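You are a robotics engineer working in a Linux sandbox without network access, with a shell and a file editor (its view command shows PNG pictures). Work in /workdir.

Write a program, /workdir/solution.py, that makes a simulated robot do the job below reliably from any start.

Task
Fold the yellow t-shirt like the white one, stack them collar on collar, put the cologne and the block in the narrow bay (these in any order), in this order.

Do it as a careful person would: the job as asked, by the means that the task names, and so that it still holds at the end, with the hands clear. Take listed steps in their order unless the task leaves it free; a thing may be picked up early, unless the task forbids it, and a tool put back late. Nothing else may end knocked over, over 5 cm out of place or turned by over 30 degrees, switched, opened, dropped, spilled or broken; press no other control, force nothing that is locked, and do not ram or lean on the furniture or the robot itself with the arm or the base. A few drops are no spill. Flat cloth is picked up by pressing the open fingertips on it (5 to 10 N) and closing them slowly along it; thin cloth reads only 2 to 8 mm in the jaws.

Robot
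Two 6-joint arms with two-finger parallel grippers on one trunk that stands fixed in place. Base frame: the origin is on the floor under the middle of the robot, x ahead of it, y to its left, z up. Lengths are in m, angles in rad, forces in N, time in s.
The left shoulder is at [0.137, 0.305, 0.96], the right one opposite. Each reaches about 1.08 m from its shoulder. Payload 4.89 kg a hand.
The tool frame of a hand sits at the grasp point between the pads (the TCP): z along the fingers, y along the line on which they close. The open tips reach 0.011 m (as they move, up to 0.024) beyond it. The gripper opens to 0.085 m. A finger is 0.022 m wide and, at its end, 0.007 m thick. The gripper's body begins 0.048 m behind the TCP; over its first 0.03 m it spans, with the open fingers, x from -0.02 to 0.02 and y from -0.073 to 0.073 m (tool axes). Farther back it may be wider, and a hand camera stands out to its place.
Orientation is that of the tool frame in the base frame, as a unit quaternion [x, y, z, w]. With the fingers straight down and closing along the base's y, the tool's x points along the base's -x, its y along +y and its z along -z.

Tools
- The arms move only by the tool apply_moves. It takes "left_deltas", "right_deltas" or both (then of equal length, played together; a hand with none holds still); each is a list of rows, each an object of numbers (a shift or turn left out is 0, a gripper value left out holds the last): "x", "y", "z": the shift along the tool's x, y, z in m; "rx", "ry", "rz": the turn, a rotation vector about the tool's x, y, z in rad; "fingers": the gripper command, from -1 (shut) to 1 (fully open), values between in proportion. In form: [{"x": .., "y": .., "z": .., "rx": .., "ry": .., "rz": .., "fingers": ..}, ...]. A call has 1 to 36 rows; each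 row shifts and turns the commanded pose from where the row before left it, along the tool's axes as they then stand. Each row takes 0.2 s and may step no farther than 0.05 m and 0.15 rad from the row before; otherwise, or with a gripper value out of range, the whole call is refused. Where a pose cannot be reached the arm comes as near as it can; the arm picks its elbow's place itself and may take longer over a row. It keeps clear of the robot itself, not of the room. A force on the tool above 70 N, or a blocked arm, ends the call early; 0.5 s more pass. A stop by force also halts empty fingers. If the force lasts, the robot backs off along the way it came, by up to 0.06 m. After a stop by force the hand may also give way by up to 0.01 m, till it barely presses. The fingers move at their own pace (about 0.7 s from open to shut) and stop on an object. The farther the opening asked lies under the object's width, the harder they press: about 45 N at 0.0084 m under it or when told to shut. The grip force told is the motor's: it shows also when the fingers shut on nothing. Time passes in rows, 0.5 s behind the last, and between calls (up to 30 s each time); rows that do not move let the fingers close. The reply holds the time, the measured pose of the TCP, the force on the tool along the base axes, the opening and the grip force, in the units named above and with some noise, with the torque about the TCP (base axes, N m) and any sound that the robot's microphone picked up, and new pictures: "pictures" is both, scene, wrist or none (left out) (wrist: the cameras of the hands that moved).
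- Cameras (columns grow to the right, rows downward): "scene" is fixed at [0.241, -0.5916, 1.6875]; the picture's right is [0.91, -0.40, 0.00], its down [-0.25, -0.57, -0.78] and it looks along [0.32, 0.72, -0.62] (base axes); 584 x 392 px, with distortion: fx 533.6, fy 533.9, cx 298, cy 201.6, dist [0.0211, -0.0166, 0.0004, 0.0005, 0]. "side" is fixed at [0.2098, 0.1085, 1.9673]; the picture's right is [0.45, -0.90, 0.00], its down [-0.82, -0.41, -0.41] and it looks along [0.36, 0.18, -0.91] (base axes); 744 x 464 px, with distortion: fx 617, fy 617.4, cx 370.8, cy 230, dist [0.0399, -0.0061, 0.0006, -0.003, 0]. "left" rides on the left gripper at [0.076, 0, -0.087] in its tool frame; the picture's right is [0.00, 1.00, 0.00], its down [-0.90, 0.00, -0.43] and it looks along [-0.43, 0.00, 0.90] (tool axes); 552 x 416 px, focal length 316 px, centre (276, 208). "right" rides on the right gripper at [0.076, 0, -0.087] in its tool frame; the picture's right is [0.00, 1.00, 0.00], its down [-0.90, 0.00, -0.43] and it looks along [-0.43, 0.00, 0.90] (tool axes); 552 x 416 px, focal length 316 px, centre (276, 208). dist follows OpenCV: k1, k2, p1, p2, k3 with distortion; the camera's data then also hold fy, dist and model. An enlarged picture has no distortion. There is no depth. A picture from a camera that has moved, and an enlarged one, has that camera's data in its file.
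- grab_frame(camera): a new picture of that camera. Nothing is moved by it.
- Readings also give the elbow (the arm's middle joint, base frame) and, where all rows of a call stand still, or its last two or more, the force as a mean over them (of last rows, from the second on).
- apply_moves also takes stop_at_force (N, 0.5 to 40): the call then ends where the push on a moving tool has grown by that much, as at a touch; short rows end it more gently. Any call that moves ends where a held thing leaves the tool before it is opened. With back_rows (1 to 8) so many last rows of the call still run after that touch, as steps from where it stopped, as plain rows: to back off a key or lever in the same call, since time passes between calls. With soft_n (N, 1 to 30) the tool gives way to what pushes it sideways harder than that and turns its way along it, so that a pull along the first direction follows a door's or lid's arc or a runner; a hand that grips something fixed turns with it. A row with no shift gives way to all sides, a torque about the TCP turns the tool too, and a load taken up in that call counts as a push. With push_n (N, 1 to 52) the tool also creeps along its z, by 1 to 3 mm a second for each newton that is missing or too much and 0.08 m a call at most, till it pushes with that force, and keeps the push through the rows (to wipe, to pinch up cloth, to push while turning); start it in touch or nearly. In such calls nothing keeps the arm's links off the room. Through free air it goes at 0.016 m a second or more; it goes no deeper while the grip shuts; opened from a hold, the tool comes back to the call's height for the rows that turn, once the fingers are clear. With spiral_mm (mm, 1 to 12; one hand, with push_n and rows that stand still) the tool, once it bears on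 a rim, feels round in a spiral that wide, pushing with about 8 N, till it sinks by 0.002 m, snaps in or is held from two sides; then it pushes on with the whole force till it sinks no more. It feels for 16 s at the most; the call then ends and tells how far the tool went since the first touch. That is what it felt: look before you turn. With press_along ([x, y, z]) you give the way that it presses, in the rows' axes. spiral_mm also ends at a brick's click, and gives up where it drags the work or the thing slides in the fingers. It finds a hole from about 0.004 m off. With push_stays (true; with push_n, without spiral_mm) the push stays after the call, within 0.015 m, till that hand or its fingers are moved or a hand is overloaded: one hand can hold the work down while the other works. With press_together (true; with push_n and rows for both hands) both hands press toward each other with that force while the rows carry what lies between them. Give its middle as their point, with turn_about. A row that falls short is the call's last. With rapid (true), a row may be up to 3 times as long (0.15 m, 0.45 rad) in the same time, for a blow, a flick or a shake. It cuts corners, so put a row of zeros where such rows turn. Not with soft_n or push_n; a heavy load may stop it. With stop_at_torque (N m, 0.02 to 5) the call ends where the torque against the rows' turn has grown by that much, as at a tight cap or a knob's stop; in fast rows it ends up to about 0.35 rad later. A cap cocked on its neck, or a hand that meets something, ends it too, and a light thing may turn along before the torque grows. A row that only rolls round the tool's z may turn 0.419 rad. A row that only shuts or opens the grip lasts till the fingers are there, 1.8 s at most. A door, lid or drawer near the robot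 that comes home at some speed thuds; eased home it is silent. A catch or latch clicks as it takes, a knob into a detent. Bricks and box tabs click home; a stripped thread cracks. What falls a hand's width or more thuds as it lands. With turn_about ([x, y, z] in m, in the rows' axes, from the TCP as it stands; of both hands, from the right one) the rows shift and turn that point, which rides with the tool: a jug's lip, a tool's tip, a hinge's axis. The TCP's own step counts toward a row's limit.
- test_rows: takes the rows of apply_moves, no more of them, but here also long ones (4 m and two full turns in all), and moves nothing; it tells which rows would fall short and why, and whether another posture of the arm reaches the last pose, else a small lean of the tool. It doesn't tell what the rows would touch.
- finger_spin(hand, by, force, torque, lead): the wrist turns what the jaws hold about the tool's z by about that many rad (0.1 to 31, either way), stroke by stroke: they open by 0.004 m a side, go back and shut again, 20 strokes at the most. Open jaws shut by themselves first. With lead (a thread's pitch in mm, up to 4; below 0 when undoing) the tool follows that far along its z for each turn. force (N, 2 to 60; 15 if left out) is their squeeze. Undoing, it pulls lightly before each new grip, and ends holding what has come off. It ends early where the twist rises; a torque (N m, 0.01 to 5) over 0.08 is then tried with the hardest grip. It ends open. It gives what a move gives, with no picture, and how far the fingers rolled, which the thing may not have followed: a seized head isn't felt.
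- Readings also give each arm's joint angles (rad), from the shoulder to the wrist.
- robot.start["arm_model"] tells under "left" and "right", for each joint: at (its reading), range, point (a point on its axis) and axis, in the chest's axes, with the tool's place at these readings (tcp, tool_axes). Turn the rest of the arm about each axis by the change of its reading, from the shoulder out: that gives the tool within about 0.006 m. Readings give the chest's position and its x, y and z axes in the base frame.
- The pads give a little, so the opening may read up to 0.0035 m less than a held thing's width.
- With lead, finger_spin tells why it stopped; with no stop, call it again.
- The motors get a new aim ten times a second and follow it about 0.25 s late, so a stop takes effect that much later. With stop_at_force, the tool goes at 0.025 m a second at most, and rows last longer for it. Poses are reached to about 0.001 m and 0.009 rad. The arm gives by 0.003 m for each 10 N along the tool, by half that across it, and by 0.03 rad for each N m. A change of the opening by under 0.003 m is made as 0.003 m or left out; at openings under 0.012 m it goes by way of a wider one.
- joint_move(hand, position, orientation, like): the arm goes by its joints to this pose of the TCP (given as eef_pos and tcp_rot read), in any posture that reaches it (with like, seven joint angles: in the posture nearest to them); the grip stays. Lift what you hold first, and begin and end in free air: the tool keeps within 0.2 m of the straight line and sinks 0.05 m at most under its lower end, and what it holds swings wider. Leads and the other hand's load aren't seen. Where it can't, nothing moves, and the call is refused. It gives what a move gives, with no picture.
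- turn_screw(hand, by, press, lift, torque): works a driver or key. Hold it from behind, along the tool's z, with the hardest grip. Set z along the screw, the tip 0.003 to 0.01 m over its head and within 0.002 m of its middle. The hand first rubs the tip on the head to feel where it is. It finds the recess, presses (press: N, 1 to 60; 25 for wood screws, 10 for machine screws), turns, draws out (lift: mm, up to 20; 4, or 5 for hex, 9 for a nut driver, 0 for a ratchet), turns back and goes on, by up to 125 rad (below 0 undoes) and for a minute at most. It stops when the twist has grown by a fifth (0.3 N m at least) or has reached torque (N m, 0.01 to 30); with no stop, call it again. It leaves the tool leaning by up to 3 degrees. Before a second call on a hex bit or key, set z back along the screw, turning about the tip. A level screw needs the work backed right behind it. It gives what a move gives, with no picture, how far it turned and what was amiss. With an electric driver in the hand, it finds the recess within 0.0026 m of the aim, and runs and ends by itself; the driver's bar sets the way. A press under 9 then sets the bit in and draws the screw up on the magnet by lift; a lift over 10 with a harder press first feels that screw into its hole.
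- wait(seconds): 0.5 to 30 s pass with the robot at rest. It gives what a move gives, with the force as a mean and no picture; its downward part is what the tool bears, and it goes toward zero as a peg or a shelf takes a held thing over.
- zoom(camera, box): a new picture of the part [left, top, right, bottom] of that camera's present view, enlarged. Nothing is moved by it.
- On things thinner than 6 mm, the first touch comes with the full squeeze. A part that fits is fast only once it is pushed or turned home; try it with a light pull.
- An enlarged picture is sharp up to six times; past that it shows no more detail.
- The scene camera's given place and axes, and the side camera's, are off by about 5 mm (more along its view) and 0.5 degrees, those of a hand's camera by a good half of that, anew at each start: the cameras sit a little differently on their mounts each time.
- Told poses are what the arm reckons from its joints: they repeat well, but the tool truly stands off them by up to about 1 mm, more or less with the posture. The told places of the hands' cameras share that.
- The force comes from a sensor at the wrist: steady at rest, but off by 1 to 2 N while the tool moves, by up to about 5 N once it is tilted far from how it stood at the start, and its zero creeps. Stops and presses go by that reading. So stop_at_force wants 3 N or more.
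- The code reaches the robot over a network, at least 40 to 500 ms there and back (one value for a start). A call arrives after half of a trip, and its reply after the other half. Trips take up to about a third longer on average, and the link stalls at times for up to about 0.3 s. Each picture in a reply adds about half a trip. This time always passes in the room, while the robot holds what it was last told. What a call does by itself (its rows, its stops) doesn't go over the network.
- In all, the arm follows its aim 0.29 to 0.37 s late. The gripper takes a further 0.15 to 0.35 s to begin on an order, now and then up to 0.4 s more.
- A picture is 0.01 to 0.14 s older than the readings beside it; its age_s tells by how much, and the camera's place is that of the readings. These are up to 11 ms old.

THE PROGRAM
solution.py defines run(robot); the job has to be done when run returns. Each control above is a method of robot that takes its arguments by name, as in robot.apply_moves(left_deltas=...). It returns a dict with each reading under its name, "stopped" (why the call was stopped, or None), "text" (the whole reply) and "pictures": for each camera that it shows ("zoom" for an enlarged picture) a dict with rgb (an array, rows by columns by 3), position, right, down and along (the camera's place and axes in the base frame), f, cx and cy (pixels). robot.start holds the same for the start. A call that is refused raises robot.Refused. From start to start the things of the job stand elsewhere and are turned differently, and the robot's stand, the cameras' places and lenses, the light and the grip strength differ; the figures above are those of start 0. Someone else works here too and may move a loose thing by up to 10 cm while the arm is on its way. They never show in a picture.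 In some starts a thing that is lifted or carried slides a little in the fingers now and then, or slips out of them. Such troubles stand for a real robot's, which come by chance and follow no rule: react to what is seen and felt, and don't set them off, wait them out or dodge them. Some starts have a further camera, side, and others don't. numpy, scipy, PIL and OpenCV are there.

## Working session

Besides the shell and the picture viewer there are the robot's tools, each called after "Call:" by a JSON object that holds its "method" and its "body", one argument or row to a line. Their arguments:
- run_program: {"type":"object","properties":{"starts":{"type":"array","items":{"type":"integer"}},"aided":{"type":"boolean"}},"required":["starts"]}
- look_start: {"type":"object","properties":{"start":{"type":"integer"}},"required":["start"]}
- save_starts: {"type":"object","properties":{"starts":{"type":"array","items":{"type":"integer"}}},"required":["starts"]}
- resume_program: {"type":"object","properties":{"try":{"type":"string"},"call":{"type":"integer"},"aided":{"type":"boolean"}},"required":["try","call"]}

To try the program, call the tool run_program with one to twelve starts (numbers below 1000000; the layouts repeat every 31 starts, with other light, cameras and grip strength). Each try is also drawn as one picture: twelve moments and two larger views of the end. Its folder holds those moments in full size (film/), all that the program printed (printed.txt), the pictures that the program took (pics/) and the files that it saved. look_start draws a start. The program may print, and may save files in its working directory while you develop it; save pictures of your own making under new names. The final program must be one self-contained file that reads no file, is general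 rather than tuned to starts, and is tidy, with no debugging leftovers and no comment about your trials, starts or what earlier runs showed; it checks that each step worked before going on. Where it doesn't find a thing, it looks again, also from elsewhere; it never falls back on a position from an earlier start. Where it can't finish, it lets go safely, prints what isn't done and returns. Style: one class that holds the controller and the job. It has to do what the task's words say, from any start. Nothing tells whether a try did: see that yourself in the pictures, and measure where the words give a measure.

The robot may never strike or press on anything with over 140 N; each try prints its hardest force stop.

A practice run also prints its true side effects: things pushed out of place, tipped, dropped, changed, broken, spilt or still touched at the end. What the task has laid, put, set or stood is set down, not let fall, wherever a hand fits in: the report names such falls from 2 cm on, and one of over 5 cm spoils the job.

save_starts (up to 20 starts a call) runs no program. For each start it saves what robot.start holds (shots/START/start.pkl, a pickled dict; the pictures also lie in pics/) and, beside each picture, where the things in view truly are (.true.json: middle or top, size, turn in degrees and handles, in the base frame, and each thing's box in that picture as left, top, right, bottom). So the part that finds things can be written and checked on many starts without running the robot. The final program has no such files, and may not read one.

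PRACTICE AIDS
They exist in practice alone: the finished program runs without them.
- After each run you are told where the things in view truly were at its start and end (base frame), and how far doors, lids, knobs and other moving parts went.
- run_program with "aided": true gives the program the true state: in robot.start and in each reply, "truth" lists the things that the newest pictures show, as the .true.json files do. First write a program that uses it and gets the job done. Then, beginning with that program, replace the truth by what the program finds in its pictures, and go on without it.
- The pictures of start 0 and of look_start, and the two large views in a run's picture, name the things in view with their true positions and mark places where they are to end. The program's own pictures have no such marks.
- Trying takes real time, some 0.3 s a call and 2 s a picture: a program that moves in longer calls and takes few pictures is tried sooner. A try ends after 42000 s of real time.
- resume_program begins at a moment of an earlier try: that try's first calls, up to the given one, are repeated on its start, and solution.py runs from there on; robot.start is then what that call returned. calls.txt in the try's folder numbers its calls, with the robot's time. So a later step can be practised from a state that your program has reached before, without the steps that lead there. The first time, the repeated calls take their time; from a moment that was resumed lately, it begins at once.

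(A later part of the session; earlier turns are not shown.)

```bash
cd /workdir; cat src/ca_tray.py src/f_fold.py
```

```text
    # ---------------------------------------------------------------- sliding the tray

    def with_tray(self, box, centre, turn):
        """Where a box that rides on the tray lies once the tray has this centre and is turned by this much."""
        along, offset = heading(angle_of(self.tray['along']) + turn), self.within(self.tray, box['centre'])
        return dict(box, centre=centre + offset[..., :1] * along + offset[..., 1:] * left_of(along),
                    along=heading(angle_of(box['along']) + turn))

    @staticmethod
    def corners_of(box):
        along = box['along'][..., None, :]
        signs = np.array([[1, 1], [1, -1], [-1, -1], [-1, 1]]) * box['size'] / 2
        return box['centre'][..., None, :] + signs[:, :1] * along + signs[:, 1:] * left_of(along)

    def stands_safely(self, tray):
        """Whether the tray keeps off the wall and juts out only a little over the table's other edges."""
        corners = self.corners_of(tray)
        return ((self.table_margin(corners).min(-1) > -0.06) & (self.table_margin(tray['centre']) > 0.09)
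                & (self.on_table(corners)[..., 1].max(-1) < self.table['size'][1] - 0.02))

    def tray_places(self, clear=True):
        """Centres and turns with which the tray can stand on the table, beginning with its present place."""
        grid, obstacles = self.grid(self.tray['centre'], 1.3, 0.02).reshape(-1, 2), self.obstacles()[::2]
        centres, turns = [self.tray['centre']], [0.0]
        for turn in np.radians(np.arange(-165, 180, 15)):
            tray = self.with_tray(self.tray, grid, turn)
            good = grid[self.stands_safely(tray)]
            if clear:
                good = good[(abs(self.within(dict(tray, centre=good[:, None]), obstacles)) - tray['size'] / 2).max(-1).min(1) > 0.012]
            centres += list(good)
            turns += [turn] * len(good)
        return np.array(centres), np.array(turns)

    def obstacles(self):
        """Points round the things that lie on the table."""
        rings = [thing['place'] + (self.bulk(name, thing)[0] + 0.007) * heading(np.arange(12) * np.pi / 6)
                 for name, thing in self.things.items()]
        shirt = [] if self.outside(self.tray, self.shirt_at) < 0 else [self.shirt_outline]
        return np.concatenate(rings + shirt + [[(9.0, 9.0)]])

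    def tray_way(self, centre, turn):
        """The tray at places along its way to a new one."""
        parts = np.linspace(0, 1, 3 + int(length(centre - self.tray['centre']) / 0.04 + abs(turn) / 0.08))
        return self.with_tray(self.tray, self.tray['centre'] + parts[:, None] * (centre - self.tray['centre']), parts * turn)

    def swept_by_tray(self, centre, turn):
        corners = self.corners_of(self.tray_way(centre, turn))
        return np.linspace(corners, np.roll(corners, 1, -2), 8).reshape(-1, 2)

    def tray_grip(self, centre, turn):
        """(hand, poses) for sliding the tray by a wall of its bay; None if no hand can or something is in the way."""
        way, obstacles = self.tray_way(centre, turn), self.obstacles()
        least = min(self.outside(self.tray, obstacles).min(), 0.015) - 0.003
        if self.table_margin(way['centre']).min() < 0.06 or any(
                self.outside(dict(way, centre=c, along=a), obstacles).min() < least for c, a in zip(way['centre'], way['along'])):
            return None
        if self.on_table(self.corners_of(way))[1:-1, :, 1].max() > self.table['size'][1] - 0.005:
            return None
        end, side = way['size'] / 2 - 0.002
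        walls = [(-end, across, np.pi / 2) for across in (0.0, 0.06, -0.06)] + [(0.04 - end, across, 0.0) for across in (side, -side)]
        turned = np.linspace(0, turn, len(way['centre']))
        for tilt in (0.0, 0.3, -0.3, 0.5, -0.5):
            options = []
            for (along, across, angle), hand, flip in itertools.product(walls, HANDS, (0.0, np.pi)):
                wall = at_height(way['centre'] + along * way['along'] + across * left_of(way['along']), self.z + 0.016)
                yaws = self.pose(hand, wall[0], angle_of(way['along'][0]) + angle + flip)[3] + turned
                poses = np.column_stack([wall, yaws, tilt * heading(yaws), 0 * yaws])
                ends = poses[[0, -1]] + [0, 0, 0.04, 0, 0, 0, 0.036]
                if (self.feasible(hand, np.vstack([poses, ends + 0.04 * np.eye(7)[2]])).all()
                        and self.passes_idle(hand, poses).all() and self.clearance(ends, 'tray').min() > 0.003):
                    cost = abs(self.distance(hand, wall) - 0.6).max() + 0.05 * abs(yaws - self.neutral(hand, wall)).max() + abs(across)
                    options.append((cost, len(options), hand, poses))
            if options:
                return min(options)[2:]
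        return None

    def slide_tray(self, goal, turn=None, covered=False):
        """Take the tray by a wall and slide it to where the goal box lies; true if it is seen there afterwards."""
        for attempt in range(4):
            self.find_tray(self.tray['centre'], covered=covered)
            turn = turn or 0.0
            turn += wrap(angle_of(goal['along']) - angle_of(self.tray['along']) - turn)
            if length(self.tray['centre'] - goal['centre']) < 0.015 and abs(turn) < 0.1:
                return True
            grip = self.tray_grip(goal['centre'], turn)
            if grip is None or attempt == 3:
                break
            self.note('sliding the tray')
            hand, poses = grip
            start = self.shifted(poses[0], opening=0.036)
            if self.travel({hand: self.shifted(start, [0, 0, 0.04])}) and not self.move({hand: [start]}, stop_at_force=9):
                self.move({hand: [poses[0]]}, rest=3)
                self.move({hand: poses[1:]}, speed=0.1)
                self.ride_with_tray(goal['centre'], turn, covered)
                turn = 0.0
            self.let_go(hand, 0.036)
        return False

    def ride_with_tray(self, centre, turn, covered):
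        """Reckon the places of the tray and of all that lies in it after a move."""
        if covered:
            self.shirt_outline = self.with_tray(dict(self.tray, centre=self.shirt_outline), centre, turn)['centre']
            self.shirt_at = self.shirt_outline.mean(0)
        self.tray, self.pile, self.bay = (self.with_tray(box, centre, turn) for box in (self.tray, self.pile, self.bay))

    def return_tray(self, goal, covered):
        """Slide the tray back to an earlier place, first moving aside what stands in its way; true if it is there."""
        if length(self.tray['centre'] - goal['centre']) < 0.01 and self.tray['along'] @ goal['along'] > 0.998:
            return True
        if self.slide_tray(goal, covered=covered):
            return True
        turn = wrap(angle_of(goal['along']) - angle_of(self.tray['along']))
        self.park_things([(self.swept_by_tray(goal['centre'], turn), 0.08)])
        return self.slide_tray(goal, covered=covered)

    def make_room(self):
        """Slide the tray to its end of the table if it stands where both hands need to work."""
        def slack():
            with self.without_things():
                return min(self.plan_lay(hold, side)['slack'] for hold, side in ((SHOULDER_HOLD, 1), (SHOULDER_HOLD, -1), (HALF_HOLD, None)))

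        before, tray = slack(), self.tray
        if before >= 0:
            return
        along, deep = self.on_table(tray['centre'])
        inset = tray['size'][1] / 2 - 0.025
        along = inset if along < self.table['size'][0] / 2 else self.table['size'][0] - inset
        centre = self.table['corner'] + np.array([along, max(deep, tray['size'][0] / 2)]) @ self.table['axes']
        goal = self.with_tray(tray, centre, wrap(2 * (angle_of(self.table['axes'][1]) - angle_of(tray['along']))) / 2)
        self.tray = goal
        after, self.tray = slack(), tray
        if after > before + 0.01 and self.slide_tray(goal):
            self.tray_aside = self.tray

    # ---------------------------------------------------------------- folding

    def fold_in_half(self, view, fit):
        """Lift the shirt at both ends of its middle line and lay it down with the lower half underneath."""
        inside = self.in_shirt(fit, view['outline'])
        across = inside[abs(inside[:, 0] - HALFWAY) < 0.006, 1]
        places = [(HALFWAY, min(across.max(), 0.155) - 0.016), (HALFWAY, max(across.min(), -0.155) + 0.016)]
        self.note('folding the shirt in two')
        self.hang_by(view, fit['origin'] + places @ fit['axes'], [fit['axes'][0]] * 2, HALF_HOLD, -fit['axes'][0], strictness=1.0)

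    def halved_flaw(self, view, fit):
        """The worst fault of the halved shirt, as a multiple of what may be left when it is stacked."""
        if view['print'] is None or fit['score'] < 0.3:
            return np.inf
        along, across = self.in_shirt(fit, view['outline']).T
        fold = along[(along < 0.3) & (abs(across) < 0.11)]
        return self.worst(length=abs(np.ptp(along[abs(across) < 0.11]) - self.pile['size'][0]) / 0.025, fold=np.ptp(fold) / 0.025,
                          top=self.shortfall(view, fit, 'collar', 'shoulder') / 0.03,
                          chest=self.creased(view, fit, (0.25, 0.355), 0.085) / 4.0)

    @staticmethod
    def lay_points(pile, order, across):
        """Places over a pile for the left and the right hand; with order 1 the left one holds the collar end."""
        return [pile['centre'] + (grip + 0.009 - pile['size'][0] / 2) * pile['along'] + across * left_of(pile['along'])
                for grip in SIDE_GRIPS[::order]]

    def stacking_slack(self, pile, order):
        """How much reach the arms have to spare when they lay the shirt on a pile (or on each of many)."""
        limits = [0.1 * (order * pile['along'] @ self.baseline + 0.3)]
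        stations = [[at_height(point, self.z + 0.07) for point in self.lay_points(pile, order, across)] for across in (-CREASE, CREASE)]
        for points in stations:
            for hand, point in zip(HANDS, points):
                limits += [1.02 - self.distance(hand, point), self.distance(hand, point) - 0.33,
                           self.table['size'][1] - 0.08 - self.on_table(point[..., :2])[..., 1]]
        slack = np.atleast_1d(np.min(limits, 0))
        near = slack > -0.02
        for points in stations if near.any() else ():
            gap = self.likely_gap({hand: point.reshape(-1, 3)[near] for hand, point in zip(HANDS, points)})
            slack[near] = np.minimum(slack[near], gap + 0.01)
        return slack

    def stacking_places(self, order, clear=True):
        """(costs, centres, turns) of the tray's moves after which both hands reach all of the white shirt, least first."""
        centres, turns = self.tray_places(clear)
        slack = self.stacking_slack(self.with_tray(self.pile, centres, turns), order)
        costs = length(centres - self.tray['centre']) + 0.15 * abs(turns) + 6 * np.maximum(0.02 - slack, 0)
        costs[1:] += 0.1
        best = [i for i in np.argsort(costs) if slack[i] > -0.02]
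        return costs[best], centres[best], turns[best]

    def stacking_stands(self):
        """For each order of the hands, the place that the tray takes by its least move, with that move's cost and turn."""
        stands = {}
        for order in (1, -1):
            costs, centres, turns = self.stacking_places(order, False)
            if len(costs):
                stands[order] = dict(self.with_tray(self.tray, centres[0], turns[0]), cost=costs[0], turn=turns[0])
        return stands

    def stacking_limits(self, pairs, cover, collar, stands):
        """How well the hands reach a side of the halved shirt, and how much room that leaves for the tray."""
        limits = [np.full(len(cover), -0.1)]
        for order, tray in stands.items():
            reach = np.min([np.maximum(*(self.distance(hand, place) for hand, place in zip(HANDS, pair[::order]))) for pair in pairs], 0)
            limits.append(np.minimum(np.minimum(HALF_HOLD['reach'] - reach, self.outside(tray, cover).min(1) - 0.01),
                                     0.1 * (order * collar @ self.baseline + 0.1)) - 0.04 * tray['cost'])
        return [np.max(limits, 0)]

    def plan_stack(self, fit):
        """Which side to lift, with which hand at the collar end, and where the tray has to stand for it."""
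        plans = []
        for order in (1, -1):
            costs, centres, turns = self.stacking_places(order)
            for cost, centre, turn in zip(costs[:1500], centres, turns):
                slide = (centre, turn) if turn or length(centre - self.tray['centre']) else None
                if slide and not self.tray_grip(*slide):
                    continue
                ends = self.lay_points(self.with_tray(self.pile, centre, turn), order, 0.0)
                for side in (1, -1):
                    places = fit['origin'] + [(HALFWAY + grip, side * CREASE) for grip in SIDE_GRIPS[::order]] @ fit['axes']
                    twists = [self.line_of(*ends) - self.line_of(*places) + self.bearing(hand, place) - self.bearing(hand, end)
                              for hand, place, end in zip(HANDS, places, ends)]
                    effort, poses = self.pinch_pair(places, [fit['axes'][1]] * 2, 1.0, twists)
                    plans.append(dict(cost=3 * cost + effort + 10 * (poses is None), order=order, side=side, slide=slide,
                                      places=dict(zip(HANDS, places)), poses=poses))
                break
        return min(plans, key=lambda plan: plan['cost'], default=None)

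    def stack(self, view, fit):
        """Take the next step toward stacking the halved shirt: clear the way, place shirt and tray, or lay it on."""
        self.find_tray(self.tray['centre'])
        plan = self.plan_stack(fit)
        with self.without_things():
            free = self.plan_stack(fit)
        if free is None:
            self.shake_out(view)
        elif plan is None or plan['cost'] > free['cost'] + 3:
            stand = free['slide'] or (self.tray['centre'], 0.0)
            self.park_things([(self.swept_by_tray(*stand), 0.07), (self.shirt_outline[::4], 0.0)])
        elif plan['poses'] is None:
            self.bring_within_reach(view, plan['places'], 0.96)
        elif plan['slide']:
            self.tray_drawn = True
            self.slide_tray(self.with_tray(self.tray, *plan['slide']), plan['slide'][1])
        else:
            self.fold_onto_pile(plan)

    def fold_onto_pile(self, plan):
        """Hang the halved shirt by one side's fold line and lay it on the white one, out and back, so that both
        sides end underneath."""
        self.note('folding the sides under and laying the shirt on the white one')
        middle, line, span = self.take_hold(plan['poses'], 0.014, 0.003)
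        way = plan['side'] * left_of(self.pile['along'])

        def over_pile(across, height):
            ends = self.lay_points(self.pile, plan['order'], plan['side'] * across)
            return self.between(sum(ends) / 2, self.line_of(*ends), span, PILE_HEIGHT + height)

        top = PILE_HEIGHT + SIDE_LAY[0][1] + 0.02
        self.play(self.raised(0.03), self.between(middle, line, span, top), speed=0.15)
        self.play(*self.swing(middle, line, span, self.lay_points(self.pile, plan['order'], plan['side'] * SIDE_LAY[0][0]), top), speed=0.15)
        self.shirt_at, self.shape = self.pile['centre'], 'folded'
        self.play(*(over_pile(*step) for step in SIDE_LAY[:-1]), self.trailing(over_pile(*SIDE_LAY[-1]), way), speed=0.1)
        self.slip_off(HANDS, way, 0.02)

    def swing(self, middle, line, span, goals, height):
        """Stages that take a hold across to the two hands' goals."""
        return [self.between(middle + part * (sum(goals) / 2 - middle), line + part * (self.line_of(*goals) - line), span, height)
                for part in np.linspace(0, 1, 7)[1:]]

    def stack_flaw(self, view):
        """The worst fault of the shirt on the pile, as a multiple of what a neat stack may have."""
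        if view['print'] is None:
            return np.inf
        places, half = self.within(self.pile, view['outline']), self.pile['size'] / 2
        low, high = places.min(0), places.max(0)
        middle, sun = (low + high) / 2, self.within(self.pile, view['print'])
        jutting = []
        for k, sign in itertools.product((0, 1), (1, -1)):
            out = sign * (places[:, k] - middle[k])
            rim = out[(out > 0) & (abs(places[:, 1 - k] - middle[1 - k]) < 0.75 * half[1 - k])]
            jutting.append(out.max() - np.percentile(rim, 60) - 0.012 * (k == 0 and sign == 1))
        fit = dict(origin=view['print'] - PRINT[0] * self.pile['along'], axes=np.array([self.pile['along'], left_of(self.pile['along'])]))
        return self.worst(edges=abs(np.array([high - half, low + half])).max() / 0.022, size=abs(high - low - 2 * half).max() / 0.022,
                          jutting=max(jutting) / 0.014, middle=abs(sun[1] - middle[1]) / 0.022,
                          collar=abs(high[0] - sun[0] - PATTERN[:, 0].max() + PRINT[0]) / 0.022,
                          chest=self.creased(view, fit, (0.25, 0.355), 0.06) / 3.0)
```

```bash
cd /workdir; sed -n 1,260p src/d_cloth.py
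```

```text
    # ---------------------------------------------------------------- seeing the shirt

    def see_shirt(self):
        """A map of the yellow shirt from above, pieced together from as many views as it takes."""
        hand, z = self.nearer_hand(self.shirt_at), self.z + LEVELS[self.shape]
        picture = first = self.look(self.shirt_at, 0.52, hand)
        if self.blob(picture, 'yellow') is None:
            self.shirt_at = self.unproject(*self.search('yellow', [self.snap('scene')]), z)
            picture, hand = self.look(self.shirt_at, 0.52), self.nearer_hand(self.shirt_at)
        grid = self.grid(self.shirt_at, 0.9, MAP_STEP)
        rgb, valid = self.rectify(picture, grid, z)
        for _ in range(4):
            mask = self.shirt_mask(rgb, valid)
            if not mask.any():
                raise Failed('the yellow t-shirt is out of sight')
            more, seen = self.rectify(self.enlarged(hand, picture, at_height(grid[mask][::20], z)), grid, z)
            rgb[seen] = more[seen]
            cut = morph(mask, cv2.MORPH_DILATE, 4) & ~valid
            if cut.sum() < 40:
                break
            picture = self.look(grid[largest(cut)].mean(0), 0.52, hand)
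            more, seen = self.rectify(picture, grid, z)
            rgb[seen & ~valid] = more[seen & ~valid]
            valid |= seen
        view = self.describe(grid, rgb, self.shirt_mask(rgb, valid))
        self.shirt_at, self.shirt_outline = grid[view['mask']].mean(0), view['outline'][::4]
        return dict(view, picture=first)

    def describe(self, grid, rgb, mask):
        """The map with the shirt's outline (anticlockwise, a point every 2 mm), stitched edges, creases and print."""
        rim = max(cv2.findContours(mask.astype(np.uint8), cv2.RETR_EXTERNAL, cv2.CHAIN_APPROX_NONE)[0], key=len)
        rim = ndimage.gaussian_filter1d(self.place_of(grid, rim[:, 0]), 2, axis=0, mode='wrap')
        if (left_of(rim) * np.roll(rim, -1, 0)).sum() < 0:
            rim = rim[::-1]
        run = np.concatenate([[0], np.cumsum(length(np.diff(rim, axis=0)))])
        outline = np.stack([np.interp(np.arange(0, run[-1], 0.002), run, rim[:, k]) for k in (0, 1)], -1)
        inward = left_of(unit(np.roll(outline, -5, 0) - np.roll(outline, 5, 0)))
        light = np.log(np.maximum(rgb[..., :2].sum(-1), 0) + 8)
        depths = np.arange(0.002, 0.0215, 0.001)
        places = (outline[:, None, None] + depths[:, None, None] * inward[:, None, None]
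                  + np.linspace(-0.006, 0.006, 7)[:, None] * left_of(inward)[:, None, None])
        profile = self.sample(grid, light, places).mean(-1)
        groove = np.minimum(profile[:, :-6], profile[:, 6:]) - profile[:, 3:-3]
        groove = ndimage.maximum_filter1d(groove, 3, axis=1)
        groove = ndimage.median_filter(groove, (11, 1), mode='wrap')
        red = cv2.GaussianBlur(np.log(np.maximum(rgb[..., 0], 0) + 8), (0, 0), 1.3)
        shade = cv2.morphologyEx(red, cv2.MORPH_BLACKHAT, disc(9)) * morph(mask, cv2.MORPH_ERODE, 5)
        beyond = (ndimage.distance_transform_edt(~mask) - ndimage.distance_transform_edt(mask)) * MAP_STEP
        printed = self.coloured(rgb, 'orange') & morph(mask, cv2.MORPH_ERODE, 4)
        sun = largest(morph(printed, cv2.MORPH_OPEN, 8))
        whole = sun.any() and ndimage.distance_transform_edt(sun).max() > 18
        return dict(grid=grid, rgb=rgb, mask=mask, outline=outline, inward=inward, groove=groove, shade=shade, beyond=beyond,
                    face_up=printed.sum() > 120, print=grid[sun].mean(0) if whole else None)

    def sample(self, grid, image, places):
        cells = self.cell_of(grid, places)
        return ndimage.map_coordinates(image, [cells[..., 1], cells[..., 0]], order=1, mode='nearest')

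    def shirt_mask(self, rgb, valid):
        yellow = morph(self.coloured(rgb, 'yellow') & valid, cv2.MORPH_OPEN, 2)
        yellow |= self.coloured(rgb, 'orange') & valid & morph(yellow, cv2.MORPH_CLOSE, 25)
        return ndimage.binary_fill_holes(largest(morph(yellow, cv2.MORPH_CLOSE, 1)))

    def enlarged(self, hand, picture, points):
        """An enlarged picture of the part of a hand's view that holds some points."""
        pixels, size = self.project(picture, points), np.array(picture['rgb'].shape[1::-1])
        box = np.concatenate([np.clip(pixels.min(0) - 12, 0, size - 40), np.clip(pixels.max(0) + 12, 40, size)])
        return self.prepare(self.robot.zoom(camera=hand, box=[int(v) for v in box])['pictures']['zoom'], hand)

    @staticmethod
    def corners(view):
        """The outline's corners; those of hem and cuffs have most merit, being square, smooth and stitched along a straight edge."""
        outline, steps = view['outline'], np.arange(1, 41)
        back, ahead = (unit(np.roll(outline, shift, 0) - outline) for shift in (12, -12))
        turn = wrap(angle_of(ahead) - angle_of(-back))
        creases, found = view['grid'][view['shade'] > 0.2], []
        for i in np.flatnonzero((turn == ndimage.maximum_filter1d(turn, 21, mode='wrap')) & (turn > 0.65)):
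            sides = []
            for sign, edge in ((-1, back[i]), (1, ahead[i])):
                index = (i + sign * steps) % len(outline)
                points, groove = outline[index] - outline[index[4]], np.median(view['groove'][index[4:20]], 0)
                straight = np.cumprod(abs(points[4:] @ left_of(unit(points[17]))) < 0.004 + 0.00012 * steps[4:]).mean()
                row = 1 + groove[1:11].argmax()
                others = np.where(abs(np.arange(len(groove)) - row) > 3, groove, 0).max()
                goes_on = np.median(view['groove'][index[20:], row - 1:row + 2], 0).max()
                sides.append((np.clip(groove[row] / 0.06, 0, 1) * (0.35 + 0.65 * straight) + 5 * np.clip(goes_on, 0, 0.05) * straight
                              - 8 * np.clip(others - 0.02, 0, 0.04), sign, edge))
            stitching, _, edge = max(sides)
            rough = min((length(creases - outline[i]) < 0.04).sum() / 150, 0.7)
            found.append(dict(point=outline[i], place=outline[i] + 0.022 * unit(back[i] + ahead[i]), edge=edge,
                              merit=stitching - 0.5 * abs(turn[i] - 1.65) - 0.7 * rough))
        return found

    def rated_corners(self, view, failures):
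        """The corners and how promising they are; after failures others than those held before are tried."""
        corners = self.corners(view)
        return corners, [corner['merit'] + 1.5 * length(corner['point'] - self.shirt_at) + 0.1 * failures * np.sin(2.4 * self.moves * (i + 1))
                         - 0.4 * bool(failures) * any(length(corner['place'] - place) < 0.05 for place in self.let_go_at)
                         for i, corner in enumerate(corners)]

    @staticmethod
    def pattern(shape):
        """Points round one of the shirt's shapes, with inward normals, edge names and sides."""
        rows, (half, names) = [], SHAPES[shape]
        for side in (1, -1):
            for name, a, b in zip(names, half * [1, side], half[1:] * [1, side]):
                count = int(round(length(b - a) / 0.008))
                rows += [(a + (b - a) * (i + 0.5) / count, -side * left_of(unit(b - a)), name, side) for i in range(count)]
        return [np.array(column) for column in zip(*rows)]

    def fit_pattern(self, view, shape='flat'):
        """Lay a shape over the part of the shirt that matches it best, and tell which edges lie in place."""
        points, normals, names, sides = self.pattern(shape)
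        stitched = np.isin(names, ('hem', 'cuff', 'collar'))
        weights = np.where(stitched, 1.6, 1.0)
        outline, inward, marked = view['outline'], view['inward'], view['groove'].max(1) > STITCH
        low = outline.min(0) - 0.6
        guesses = []
        for angle in np.radians(np.arange(0, 360, 5)):
            axes = np.array([heading(angle), left_of(heading(angle))])
            i, k = np.nonzero((normals @ axes @ inward[::4].T > 0.975) & (stitched[:, None] == marked[::4]))
            cells = ((outline[::4][k] - (points[i] - [0.25, 0]) @ axes - low) / 0.012).astype(int)
            votes = np.zeros((180, 180))
            np.add.at(votes, tuple(cells.T), weights[i])
            votes = ndimage.uniform_filter(votes, 2)
            if view['print'] is not None:
                cell = np.round((view['print'] - (PRINT - [0.25, 0]) @ axes - low) / 0.012).astype(int)
                votes[cell[0] - 2:cell[0] + 3, cell[1] - 2:cell[1] + 3] *= 1.5
            peak = np.unravel_index(votes.argmax(), votes.shape)
            guesses.append((votes[peak], angle, low + np.array(peak) * 0.012 - 0.25 * axes[0]))
        tree = spatial.cKDTree(np.hstack([outline, 0.02 * inward]))
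        inner = view['grid'][::10, ::10][view['mask'][::10, ::10]]
        hull = np.concatenate([points[sides == 1], points[sides == -1][::-1]]).astype(np.float32)
        fits = []
        for _, angle, origin in sorted(guesses, key=lambda guess: -guess[0])[:14]:
            for reach in (0.025, 0.02, 0.016, 0.014, 0.014, 0.014):
                axes = np.array([heading(angle), left_of(heading(angle))])
                placed, facing = origin + points @ axes, normals @ axes
                miss, nearest = tree.query(np.hstack([placed, 0.02 * facing]))
                agree = np.where(marked[nearest] == stitched, 1.0, 0.35)
                pull = weights * agree * np.maximum(1 - (miss / reach) ** 2, 0)
                slopes = np.column_stack([facing, (left_of(placed - placed.mean(0)) * facing).sum(1)])
                gaps = ((outline[nearest] - placed) * facing).sum(1)
                if view['print'] is not None:
                    sun = origin + PRINT @ axes
                    slopes = np.vstack([slopes, np.column_stack([np.eye(2), left_of(sun - placed.mean(0))])])
                    gaps = np.append(gaps, view['print'] - sun)
                    pull = np.append(pull, [12 * max(1 - (length(gaps[-2:]) / 0.04) ** 2, 0)] * 2)
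                weighted = slopes.T * pull * np.where(np.arange(len(pull)) < len(points), 1, 5)
                step = np.linalg.solve(weighted @ slopes + np.diag([0.3, 0.3, 0.005]), weighted @ gaps)
                origin, angle = origin + step[:2] + step[2] * left_of(origin - placed.mean(0)), angle + step[2]
            stray = sum(cv2.pointPolygonTest(hull, tuple(map(float, p)), True) < -0.015 for p in (inner - origin) @ axes.T)
            in_place = {(name, side): np.mean(((miss < 0.018) & (marked[nearest] | ~stitched))[(names == name) & (sides == side)])
                        for name, side in set(zip(names, sides))}
            fits.append(dict(score=(pull.sum() - 0.12 * stray) / weights.sum(), shape=shape, origin=origin, axes=axes, in_place=in_place))
        return max(fits, key=lambda fit: fit['score'])

    @staticmethod
    def in_shirt(fit, points):
        """Coordinates from the hem to the collar and across."""
        return (points - fit['origin']) @ fit['axes'].T

    def shortfall(self, view, fit, *edges):
        """How far the cloth stops short of some edges of a fitted shape."""
        points, _, names, _ = self.pattern(fit['shape'])
        return np.percentile(self.sample(view['grid'], view['beyond'], fit['origin'] + points[np.isin(names, edges)] @ fit['axes']), 92)

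    def creased(self, view, fit, along, across, depth=0.15):
        """Area in square centimetres of the shadows of creases within a part of the shirt."""
        places = self.in_shirt(fit, view['grid'][view['shade'] > depth])
        return ((places[:, 0] > along[0]) & (places[:, 0] < along[1]) & (abs(places[:, 1]) < across)).sum() * MAP_STEP ** 2 * 1e4

    # ---------------------------------------------------------------- handling cloth

    def pinch_pose(self, hand, place, across=None, opening=0.036, strictness=1.0, turn=0.0, beside=None, level=0.0):
        """(cost, pose) for pinching cloth, if possible with the jaws closing along 'across'."""
        yaws = (0.0 if across is None else angle_of(across)) + np.radians(np.arange(0, 360, 7.5))
        poses = self.upright_poses(hand, place, self.z + level + 0.002, yaws, np.arange(-0.6, 0.76, 0.05), opening).reshape(-1, 7)
        room, rolled = self.clearance(poses), poses[:, 3] - self.neutral(hand, place)
        cost = 0.6 * length(poses[:, 4:6]) + 0.1 * abs(rolled)
        cost += 30 * np.maximum(0.015 - room, 0)
        if across is not None:
            cost += strictness * 2 * np.arcsin(np.minimum(abs(heading(poses[:, 3]) @ unit(across)), 1)) ** 2
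        good = self.feasible(hand, poses, 0.005) & (room >= 0.003) & (abs(rolled + turn) < MOST_ROLL)
        if beside and good.any():
            cost[good] += 40 * np.maximum(0.01 - self.arm_gap({**beside, hand: poses[good]}), 0)
        cost[~good] = np.inf
        return cost.min(), poses[cost.argmin()]

    def contact(self, pose, opening):
        """The pose with this opening, raised or lowered so that its lowest fingertip is at the pose's height."""
        facing = heading(pose[3])
        rise = 0.011 * abs(pose[4:6] @ facing) + (opening / 2 + 0.004) * abs(pose[4:6] @ left_of(facing))
        return self.shifted(pose, [0, 0, 0.9 * rise - 1.6 * opening ** 2], opening=opening)

    def pinch(self, poses, thickness=0.008, press=0.0015):
        """Press the open fingertips on the cloth and close them along it; true if all hands hold cloth."""
        above = {hand: self.contact(self.shifted(pose, z=self.z + thickness + 0.002), pose[6]) for hand, pose in poses.items()}
        if not self.travel(above, max(0.1, thickness + 0.05)):
            return False
        for hand in poses:
            self.touch_down(hand, thickness + 0.01)
        down = {hand: self.now(hand) for hand in poses}
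        for _ in range(3):
            parts = [part for part in (0.65, 0.3, 0.0) if not part or part * 0.036 < min(map(self.width, poses))]
            if not self.move({hand: [self.shifted(down[hand], [0, 0, 1.6 * (1 - part ** 2) * pose[6] ** 2 - press], opening=pose[6] * part)
                                     for part in parts] for hand, pose in poses.items()}, rest=2):
                break
        return all(self.holds_cloth(hand) for hand in poses)

    def holds_cloth(self, hand):
        return 0.0008 < self.width(hand) < 0.018

    def release(self, hands, opening=0.04):
        """Open the jaws where they stand, which spreads the pinched pleat again, and lift the hands."""
        paths = {}
        for hand in hands:
            pose = self.now(hand)
            pose[2] -= self.contact(pose, 0.0)[2] - pose[2]
            paths[hand] = [self.contact(pose, opening * part) for part in (0.5, 1.0)]
            paths[hand] += [paths[hand][-1]] + [self.shifted(paths[hand][-1], [0, 0, rise]) for rise in (0.015, 0.09)]
        if paths:
            self.move(paths)

    def trailing(self, poses, way, most=0.5):
        """The poses with the fingers pointing back against a way of travel, as far as the arms allow."""
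        for amount in np.linspace(most, 0, 6):
            result, beyond = {}, {}
            for hand, pose in poses.items():
                trials = np.repeat([pose], 6, 0)
                trials[:, 4:6] = -way * np.linspace(amount, 0, 6)[:, None]
                ahead = trials + np.pad(0.02 * way, (0, 5))
                leans = self.leaned(hand, ahead) + [9 * (not self.feasible(hand, self.within_reach(hand, pose))) for pose in ahead]
                result[hand] = self.contact(self.within_reach(hand, trials[np.argmin(leans + np.linspace(0, amount, 6))]), 0.0)
                beyond[hand] = self.shifted(result[hand], 0.03 * way)
            if len(poses) == 1 or self.arm_gap(beyond) > 0.01:
                break
        return result

    def slip_off(self, hands, way, wipe=0.03):
        """Let go of a fold and stroke on over it, so that the pinched pleat lies down in the direction of travel."""
        paths = {}
        for hand in hands:
            pose = self.shifted(self.now(hand), opening=0.026)
            pose[2] += max(self.contact(pose, 0.026)[2] - self.contact(pose, 0.0)[2], 0)
            paths[hand] = [pose] * 3 + [self.shifted(pose, [*(wipe * way), rise]) for rise in (0.0, 0.02, 0.08)]
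        self.move(paths, speed=0.15)

    def put_down(self):
        """Lay down whatever the hands still hold of the shirt, and let go."""
        shut = [hand for hand in HANDS if self.opening[hand] < 0.03]
        high = [hand for hand in shut if self.holds_cloth(hand) and self.now(hand)[2] > self.z + 0.08]
        if len(high) == 2:
            self.move({hand: [self.within_reach(hand, self.shifted(self.now(hand), z=self.z + 0.07))] for hand in high}, speed=0.15)
        if len(high) == 1:
            self.release(set(shut) - set(high))
            self.go_home([other_than(high[0])])
            self.trail_down(high[0])
        else:
```

```bash
cd /workdir; sed -n 261,480p src/d_cloth.py; cat src/e_open.py
```

```text
            self.release(shut)

    def trail_down(self, hand):
        """Lift the shirt with one hand and lay it down drawn out, so that both hands reach its ends."""
        plan, start = self.plan_lay(CORNER_HOLD), self.now(hand)
        line, base = np.linspace(plan[other_than(hand)][1], plan[hand][1], 8), self.arms[hand]['base'][:2]
        first, last = line[(self.distance(hand, line) < 1.0).argmax()], line[-1]
        drawn_in = base + (start[:2] - base) * min(1.0, 0.9 / self.distance(hand, start))
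        way = [(start[:2], max(start[2] - self.z, 0.25)), (drawn_in, LONGEST + 0.03), (first, LONGEST + 0.03),
               (first, LONGEST - 0.1), (last, 0.08), (last, 0.03)]
        rolled = start[3] - self.neutral(hand, start)
        self.shirt_at, self.shape, self.let_go_at = (first + last) / 2, 'flat', [last]
        poses = [self.within_reach(hand, self.pose(hand, at_height(place, self.z + height), self.neutral(hand, place) + rolled, opening=0.0))
                 for place, height in way]
        if self.move({hand: poses}, speed=0.2) and self.holds_cloth(hand):
            self.move({hand: poses[-2:]}, speed=0.2)
        self.release([hand])

    def draw_out(self, view):
        """Take the shirt by one of its corners, also out of the tray, and lay it down drawn out."""
        places = view['grid'][::6, ::6][view['beyond'][::6, ::6] < -0.013]
        in_tray = self.outside(self.tray, places) < 0.035
        worth = np.max([merit - 15 * length(places - corner['place']) for corner, merit in zip(*self.rated_corners(view, 1))]
                       + [-3 + 0 * in_tray], 0)
        worth -= 10 * np.maximum(np.min([self.distance(hand, places) for hand in HANDS], 0) - 0.95, 0)
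        best = (worth - 2 * (in_tray & (self.outside(self.pile, places) > -0.008))).argmax()
        hand, pose = self.best_pinch(places[best], None, level=in_tray[best] * (TRAY_HEIGHT + 0.006))
        self.note('drawing the shirt out by one corner')
        self.let_go_at = [places[best]]
        if self.pinch({hand: pose}, STACK_HEIGHT + 0.015 if in_tray[best] else 0.03):
            self.trail_down(hand)
        else:
            self.release([hand])

    def best_pinch(self, place, across, also=(), **options):
        """(hand, pose) of the easier pinch at a place, among the hands that reach the further places as well."""
        plans = []
        for hand in HANDS:
            cost, pose = self.pinch_pose(hand, place, across, **options)
            cost += sum(10 * max(self.distance(hand, other) - 1.0, 0) for other in also) + self.distance(hand, place)
            plans.append((cost, hand, pose))
        cost, hand, pose = min(plans, key=lambda plan: plan[0])
        if not np.isfinite(cost):
            raise Failed('a part of the shirt is out of reach')
        return hand, pose

    def drag(self, place, goal, thickness=0.016, height=0.025):
        """Pull the cloth at a place across the table to the goal."""
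        hand, pose = self.best_pinch(place, left_of(goal - place), [goal], strictness=0.3)
        if self.pinch({hand: pose}, thickness):
            shut = self.shifted(self.now(hand), opening=0.0)
            end = self.within_reach(hand, self.pose(hand, at_height(goal, self.z + 0.004), pose[3], opening=0.0))
            self.move({hand: [self.shifted(shut, z=self.z + height), self.shifted(end, z=self.z + height),
                              self.contact(end, 0.0)]}, speed=0.18)
            self.shirt_at = self.shirt_at + goal - place
        self.release([hand])

    def bring_within_reach(self, view, places, reach=0.99):
        """Pull the whole shirt by its leading edge until each hand can reach its place of it."""
        shifts = self.grid((0.0, 0.0), 0.9, 0.015).reshape(-1, 2)
        moved = view['outline'][::8] + shifts[:, None]
        cost = length(shifts) + 4 * np.maximum(-0.02 - self.table_margin(moved).min(1), 0)
        cost += 4 * np.maximum(0.02 - self.outside(self.tray, moved).min(1), 0)
        for thing in self.things.values():
            cost += 4 * np.maximum(0.06 - length(moved - thing['place']).min(1), 0)
        for hand, place in places.items():
            cost += 5 * np.maximum(self.distance(hand, place + shifts) - reach, 0)
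        shift = shifts[cost.argmin()]
        offsets, way = view['outline'] - self.shirt_at, unit(shift)
        leading = np.where(self.table_margin(view['outline'] + shift) > 0, offsets @ way - abs(offsets @ left_of(way)), -1)
        place = view['outline'][leading.argmax()] + 0.022 * view['inward'][leading.argmax()]
        self.note('pulling the shirt within reach of both hands')
        self.drag(place, place + shift + 0.015 * way, 0.03)

    def pair_reach(self, one, other):
        """How far the arms must reach to take one of two places each without crossing."""
        return np.min([np.maximum(self.distance('left', a), self.distance('right', b))
                       + np.maximum(0.2 - unit(a - b) @ self.baseline, 0) * length(a - b) for a, b in ((one, other), (other, one))], 0)

    def likely_gap(self, places):
        """Room between the arms with the fingertips at these places and the hands leaning as they usually do."""
        poses = {}
        for hand, sign in zip(HANDS, (1, -1)):
            height, bearing = places[hand][..., 2:] - self.z, self.bearing(hand, places[hand])[..., None]
            lean = np.clip(0.3 + 3 * (self.distance(hand, places[hand])[..., None] - 0.8), 0, 0.7 + 2 * height)
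            inward = sign * unit(places['right'][..., :2] - places['left'][..., :2])
            poses[hand] = np.concatenate([places[hand], angle_of(inward)[..., None],
                                          lean * heading(bearing[..., 0]) + np.minimum(height, 0.15) * inward, 0 * bearing], -1)
        return self.arm_gap(poses)

    def plan_lay(self, hold, side=None, span=None):
        """Where two hands best lay down a hanging shirt; side tells to which side of their line it comes to lie."""
        span, travel = span or hold['span'], hold['hang']
        half = np.array(hold['half'])
        shape = np.concatenate([half, half[::-1] * [1, -1]])
        rim = [np.linspace(a, b, 4)[:-1] for a, b in zip(shape, np.roll(shape, -1, 0))]
        shape = np.concatenate(rim + [(shape + shape.mean(0)) / 2, [shape.mean(0)]])
        trunk = np.clip(shape, [-1, -0.15], [1, 0.15])
        ends = self.grid(self.table['corner'] + self.table['size'] / 2 @ self.table['axes'], 1.4, 0.015).reshape(-1, 2)
        ends = ends[(self.table_margin(ends) > 0) & (self.outside(self.tray, ends) > 0.02)
                    & (np.maximum(*(self.distance(hand, ends) for hand in HANDS)) < 1.25)]
        plans, stands = [], self.stacking_stands() if hold is HALF_HOLD else None
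        for angle in np.radians(np.arange(0, 360, 5)):
            axes = np.array([heading(angle), left_of(heading(angle))])
            for sign in (side,) if side else (1, -1):
                across = {'left': sign * axes[1], 'right': -sign * axes[1]}
                if across['left'] @ self.baseline < 0.1:
                    continue
                last = {hand: ends + across[hand] * span / 2 for hand in HANDS}
                first = {hand: last[hand] - travel * axes[0] for hand in HANDS}
                slack = np.min([np.minimum(1.05 - self.distance(hand, last[hand]), 1.085 - self.distance(hand, first[hand]))
                                for hand in HANDS], 0)
                keep = np.flatnonzero(slack > -0.12)
                if not len(keep):
                    continue
                cover = ends[keep, None] + shape @ axes
                limits = [slack[keep], self.table_margin(cover).min(1) + 0.03, self.outside(self.tray, cover).min(1),
                          self.table_margin(ends[keep, None] + trunk @ axes).min(1) - 0.005,
                          1.04 - np.minimum(*(self.distance(hand, cover) for hand in HANDS)).max(1)]
                limits += [self.table['size'][1] - 0.07 - self.on_table(points[hand][keep])[:, 1]
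                           for points in (first, last) for hand in HANDS]
                pairs = [[ends[keep] + place @ axes for place in pair] for pair in np.array(hold['next'])]
                if hold is HALF_HOLD:
                    limits += self.stacking_limits(pairs, cover, -axes[0], stands)
                else:
                    limits.append(hold['reach'] - np.min([self.pair_reach(*pair) for pair in pairs], 0))
                limits += [length(cover - thing['place']).min(1) - 0.045 for thing in self.things.values()]
                worst = np.min(limits, 0)
                best = np.argsort(-worst)[:12]
                stations = {hand: np.linspace(at_height(first[hand][keep[best]], self.z + travel),
                                              at_height(last[hand][keep[best]], self.z), 4) for hand in HANDS}
                worst = np.minimum(worst[best], self.likely_gap(stations).min(0) - 0.02)
                i, k = best[worst.argmax()], keep[best[worst.argmax()]]
                plans.append(dict(slack=worst.max(), side=sign, along=axes[0], cover=cover[i],
                                  **{hand: (first[hand][k], last[hand][k]) for hand in HANDS}))
        if not plans:
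            raise Failed('there is no room to spread the shirt')
        plan = max(plans, key=lambda plan: plan['slack'])
        for _ in range(10):
            back = {hand: plan[hand][0] - 0.01 * plan['along'] for hand in HANDS}
            if all(0.42 < self.distance(hand, back[hand]) < 1.08 and self.outside(self.tray, back[hand]) > 0.05
                   and self.on_table(back[hand])[1] < self.table['size'][1] - 0.07 for hand in HANDS):
                plan.update({hand: (back[hand], plan[hand][1]) for hand in HANDS})
        return plan

    def line_of(self, left, right):
        """Direction from the right hand's place to the left one's, counted on from that of the shoulders."""
        return angle_of(self.baseline) + wrap(angle_of(left[:2] - right[:2]) - angle_of(self.baseline))

    def take_hold(self, poses, thickness=0.008, press=0.0015):
        """Pinch the cloth with both hands and raise it a little; the middle, direction and width of the hold."""
        if not self.pinch(poses, thickness, press):
            raise Slipped
        left, right = (poses[hand][:2] for hand in HANDS)
        self.twist = {hand: poses[hand][3] - self.line_of(left, right) for hand in HANDS}
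        return (left + right) / 2, self.line_of(left, right), length(left - right)

    def between(self, middle, line, width, height):
        """Both hands' poses for a hold of this width; they turn with the line between them."""
        poses = {}
        for hand, sign in zip(HANDS, (1, -1)):
            pose = self.pose(hand, at_height(middle + sign * width / 2 * heading(line), self.z + height), 0.0, opening=0.0)
            neutral = self.neutral(hand, pose)
            pose[3] = neutral + np.clip(self.twist[hand] + line - neutral, -MOST_ROLL, MOST_ROLL)
            pose[4:6] = -sign * min(height, 0.15) * heading(line)
            poses[hand] = self.within_reach(hand, pose)
        return poses

    def raised(self, rise):
        return {hand: self.shifted(self.now(hand), [0, 0, rise]) for hand in HANDS}

    def play(self, *stages, **options):
        """Carry the cloth through stages, each with a pose for both hands."""
        stop = self.move({hand: [stage[hand] for stage in stages] for hand in HANDS}, **options)
        if stop and ('left the tool' in stop or 'stop_at_force' not in options) or not all(map(self.holds_cloth, HANDS)):
            raise Slipped

    def pull_taut(self, stages, middle, line, width, longest, height):
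        """Go through stages to a hold, and widen that until the cloth is taut; the width at which it is just so."""
        taut, loose = (self.between(middle, line, span, height) for span in (longest, width))
        for hand in HANDS:
            loose[hand][3:6] = taut[hand][3:6]
        self.play(*stages, loose)
        self.play({hand: self.shifted(self.now(hand), taut[hand][:3] - loose[hand][:3]) for hand in HANDS}, stop_at_force=3.0)
        return length(self.now('left')[:2] - self.now('right')[:2]) - 0.012

    def spread(self, poses, hold, side=None, thickness=0.008):
        """Lift the shirt with both hands, pull it taut between them and lay it down flat."""
        plan = self.plan_lay(hold, side)
        start, line, span = self.take_hold(poses, thickness)
        self.shape = 'flat'
        over, top = np.mean([plan[hand] for hand in HANDS], (0, 1)), hold['hang'] + 0.02
        direction, span = self.line_of(plan['left'][0], plan['right'][0]), min(span - 0.015, hold['span'])
        lifting = [self.raised(0.03), self.between(0.6 * start + 0.4 * over, 0.75 * line + 0.25 * direction, span, 0.55 * top)]
        span = self.pull_taut(lifting, over, direction, span, hold['longest'], top)
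        self.note('the shirt hangs %.2f m wide' % span)
        if abs(span - hold['span']) > 0.025:
            plan = self.plan_lay(hold, plan['side'], span)
            direction = self.line_of(plan['left'][0], plan['right'][0])
        first, last = np.mean([plan[hand] for hand in HANDS], 0)
        way = length(last - first)
        stages = [self.between(last - left * plan['along'], direction, span, height)
                  for left, height in [(way, top), (0.78 * way, 0.8 * top), *hold['finish']]]
        self.shirt_at, self.let_go_at = plan['cover'][-1], [plan[hand][1] for hand in HANDS]
        if hold is HALF_HOLD:
            self.play(*stages, self.trailing(self.between(last, direction, span, 0.01), plan['along']))
            self.slip_off(HANDS, plan['along'])
            self.shape = 'halved'
        else:
            self.play(*stages, {hand: self.contact(pose, 0.0) for hand, pose in self.between(last, direction, span, 0.003).items()})
            self.release(HANDS)

    # ---------------------------------------------------------------- opening the shirt out

    def pinch_pair(self, places, directions, strictness, turns=(0.0, 0.0)):
        """(cost, poses) for pinching at the left and at the right hand's place; no poses if that cannot be done."""
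        poses, costs = {}, {}
        for hand, place, across, turn in 2 * list(zip(HANDS, places, directions, turns)):
            others = {other: pose for other, pose in poses.items() if other != hand and np.isfinite(costs[other])}
            costs[hand], poses[hand] = self.pinch_pose(hand, place, across, strictness=strictness, turn=turn, beside=others)
        cost = sum(min(costs[hand], 3 + 10 * max(self.distance(hand, place) - 1.0, 0)) for hand, place in zip(HANDS, places))
        uncrossed = unit(places[0] - places[1]) @ self.baseline
        good = np.isfinite(sum(costs.values())) and self.arm_gap(poses) > -0.005 and uncrossed > -0.3
        return cost - 1.5 * uncrossed + 100 * (uncrossed <= -0.3) + 2 * (not good), poses if good else None

    def share_out(self, places, directions, strictness=0.3):
        """Which hand takes which of two places: (place for each hand, pose for each hand or None if out of reach)."""
        (_, poses), order = min(((self.pinch_pair(places[::order], directions[::order], strictness), order) for order in (1, -1)),
                                key=lambda plan: plan[0][0])
        return dict(zip(HANDS, places[::order])), poses

    def hang_by(self, view, places, directions, hold, lead, thickness=0.008, strictness=0.3):
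        """Hang the shirt by two places and lay it down with the part that now lies toward 'lead' in front.

        True if that was done; false if the places first had to be pulled within reach.
        """
        mine, poses = self.share_out(places, directions, strictness)
        if poses is None:
            self.bring_within_reach(view, mine)
            return False
        self.spread(poses, hold, 1 if left_of(lead) @ (mine['left'] - mine['right']) > 0 else -1, thickness)
        return True

    def shake_out(self, view):
        """Hang the shirt by two promising corners, others than last time; if that keeps failing, by one alone."""
        failures = len(list(itertools.takewhile('corners'.__eq__, self.holds[::-1])))
        corners, merits = self.rated_corners(view, failures)
        pairs = [(merits[i] + merits[k] + 3 * min(apart, 0.3), i, k) for i, k in itertools.combinations(range(len(corners)), 2)
                 for apart in [length(corners[i]['place'] - corners[k]['place'])] if apart > 0.125]
        if failures >= 3 or not pairs:
            self.holds.append('one corner')
            self.draw_out(view)
            return False
        places, edges = zip(*((corners[i]['place'], corners[i]['edge']) for i in max(pairs)[1:]))
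        flip = not (view['face_up'] and view['mask'].sum() * MAP_STEP ** 2 > 0.06)
        self.note('hanging the shirt by two corners')
        return self.hang_by(view, places, edges, CORNER_HOLD, (np.mean(places, 0) - self.shirt_at) * (-1 if flip else 1), 0.016)

    def edge_grip(self, view, point, inset=0.013):
        """A place just inside the outline next to a point, and the outline's direction there."""
        i = length(view['outline'] - point).argmin()
        return view['outline'][i] + inset * view['inward'][i], left_of(view['inward'][i])

    def shoulder_grip(self, view, fit, side):
        """A place on a shoulder, as far out as the cloth lies smooth, and the edge's direction there."""
        creases, options = view['grid'][view['shade'] > 0.22], []
        for across in np.linspace(0.15, 0.09, 5):
            point = fit['origin'] + [np.interp(across, PATTERN[6:3:-1, 1], PATTERN[6:3:-1, 0]), side * across] @ fit['axes']
            place, edge = self.edge_grip(view, point)
            rough = min((length(creases - place) < 0.025).sum(), 150)
            options.append((rough / 3000 + 0.4 * (0.15 - across) + 0.5 * length(place - point), place, edge))
        return min(options, key=lambda option: option[0])[1:]

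    def hang_by_shoulders(self, view, fit):
        """Hang the shirt by its shoulders and lay it down on its back."""
        places, edges = zip(*(self.shoulder_grip(view, fit, side) for side in (1, -1)))
        span = length(places[0] - places[1])
        along = np.interp(span / 2, PATTERN[6:3:-1, 1], PATTERN[6:3:-1, 0])
        hold = dict(SHOULDER_HOLD, span=span - 0.005, hang=along - 0.005, half=(PATTERN[1:7] - [along - 0.012, 0])[::-1])
        self.note('hanging the shirt by its shoulders')
        return self.hang_by(view, places, edges, hold, fit['axes'][0] * (1 if view['face_up'] else -1))

    def hang_by_hem(self, view, fit):
        """Hang the shirt by its hem, which lets the shoulders fall open, and lay it down on its back."""
        places, edges = zip(*(self.edge_grip(view, fit['origin'] + across * fit['axes'][1]) for across in (0.127, -0.127)))
        self.note('hanging the shirt by its hem')
        return self.hang_by(view, places, edges, HEM_HOLD, fit['axes'][0] * (-1 if view['face_up'] else 1))

    def worst(self, **faults):
        name = max(faults, key=faults.get)
        self.note('the shirt is %s; its worst fault (%s) is %.1f times the allowance' % (self.shape, name, faults[name]))
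        return faults[name]

    def flat_flaw(self, view, fit):
        """The worst fault of the spread shirt, as a multiple of what may be left when it is folded."""
        if view['print'] is None or fit['score'] < 0.33:
            return np.inf
        return self.worst(top=self.shortfall(view, fit, 'collar', 'shoulder') / 0.028, sides=self.shortfall(view, fit, 'side') / 0.012,
                          hem=self.shortfall(view, fit, 'hem') / 0.024, chest=self.creased(view, fit, (0.19, 0.355), 0.09) / 3.0,
                          waist=self.creased(view, fit, (0.03, 0.2), 0.13, 0.22) / 7.5)

    def open_further(self, view, fit):
        """Hang the shirt by shoulders and hem in turn where these lie in place, else by two corners."""
        usable = dict(shoulders=fit['score'] > 0.21 and self.shortfall(view, fit, 'collar', 'shoulder') < 0.07,
                      hem=fit['score'] > 0.26 and min(fit['in_place']['hem', side] for side in (1, -1)) >= 0.6)
        choices = ('hem', 'shoulders') if view['face_up'] and self.holds[-1:] == ['shoulders'] else ('shoulders', 'hem')
        hold = next((hold for hold in choices if usable[hold] and self.holds[-2:] != [hold] * 2), 'corners')
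        try:
            done = (self.shake_out(view) if hold == 'corners' else
                    self.hang_by_hem(view, fit) if hold == 'hem' else self.hang_by_shoulders(view, fit))
        except Slipped:
            self.holds.append(hold)
            raise
        self.holds += [hold] * done
```

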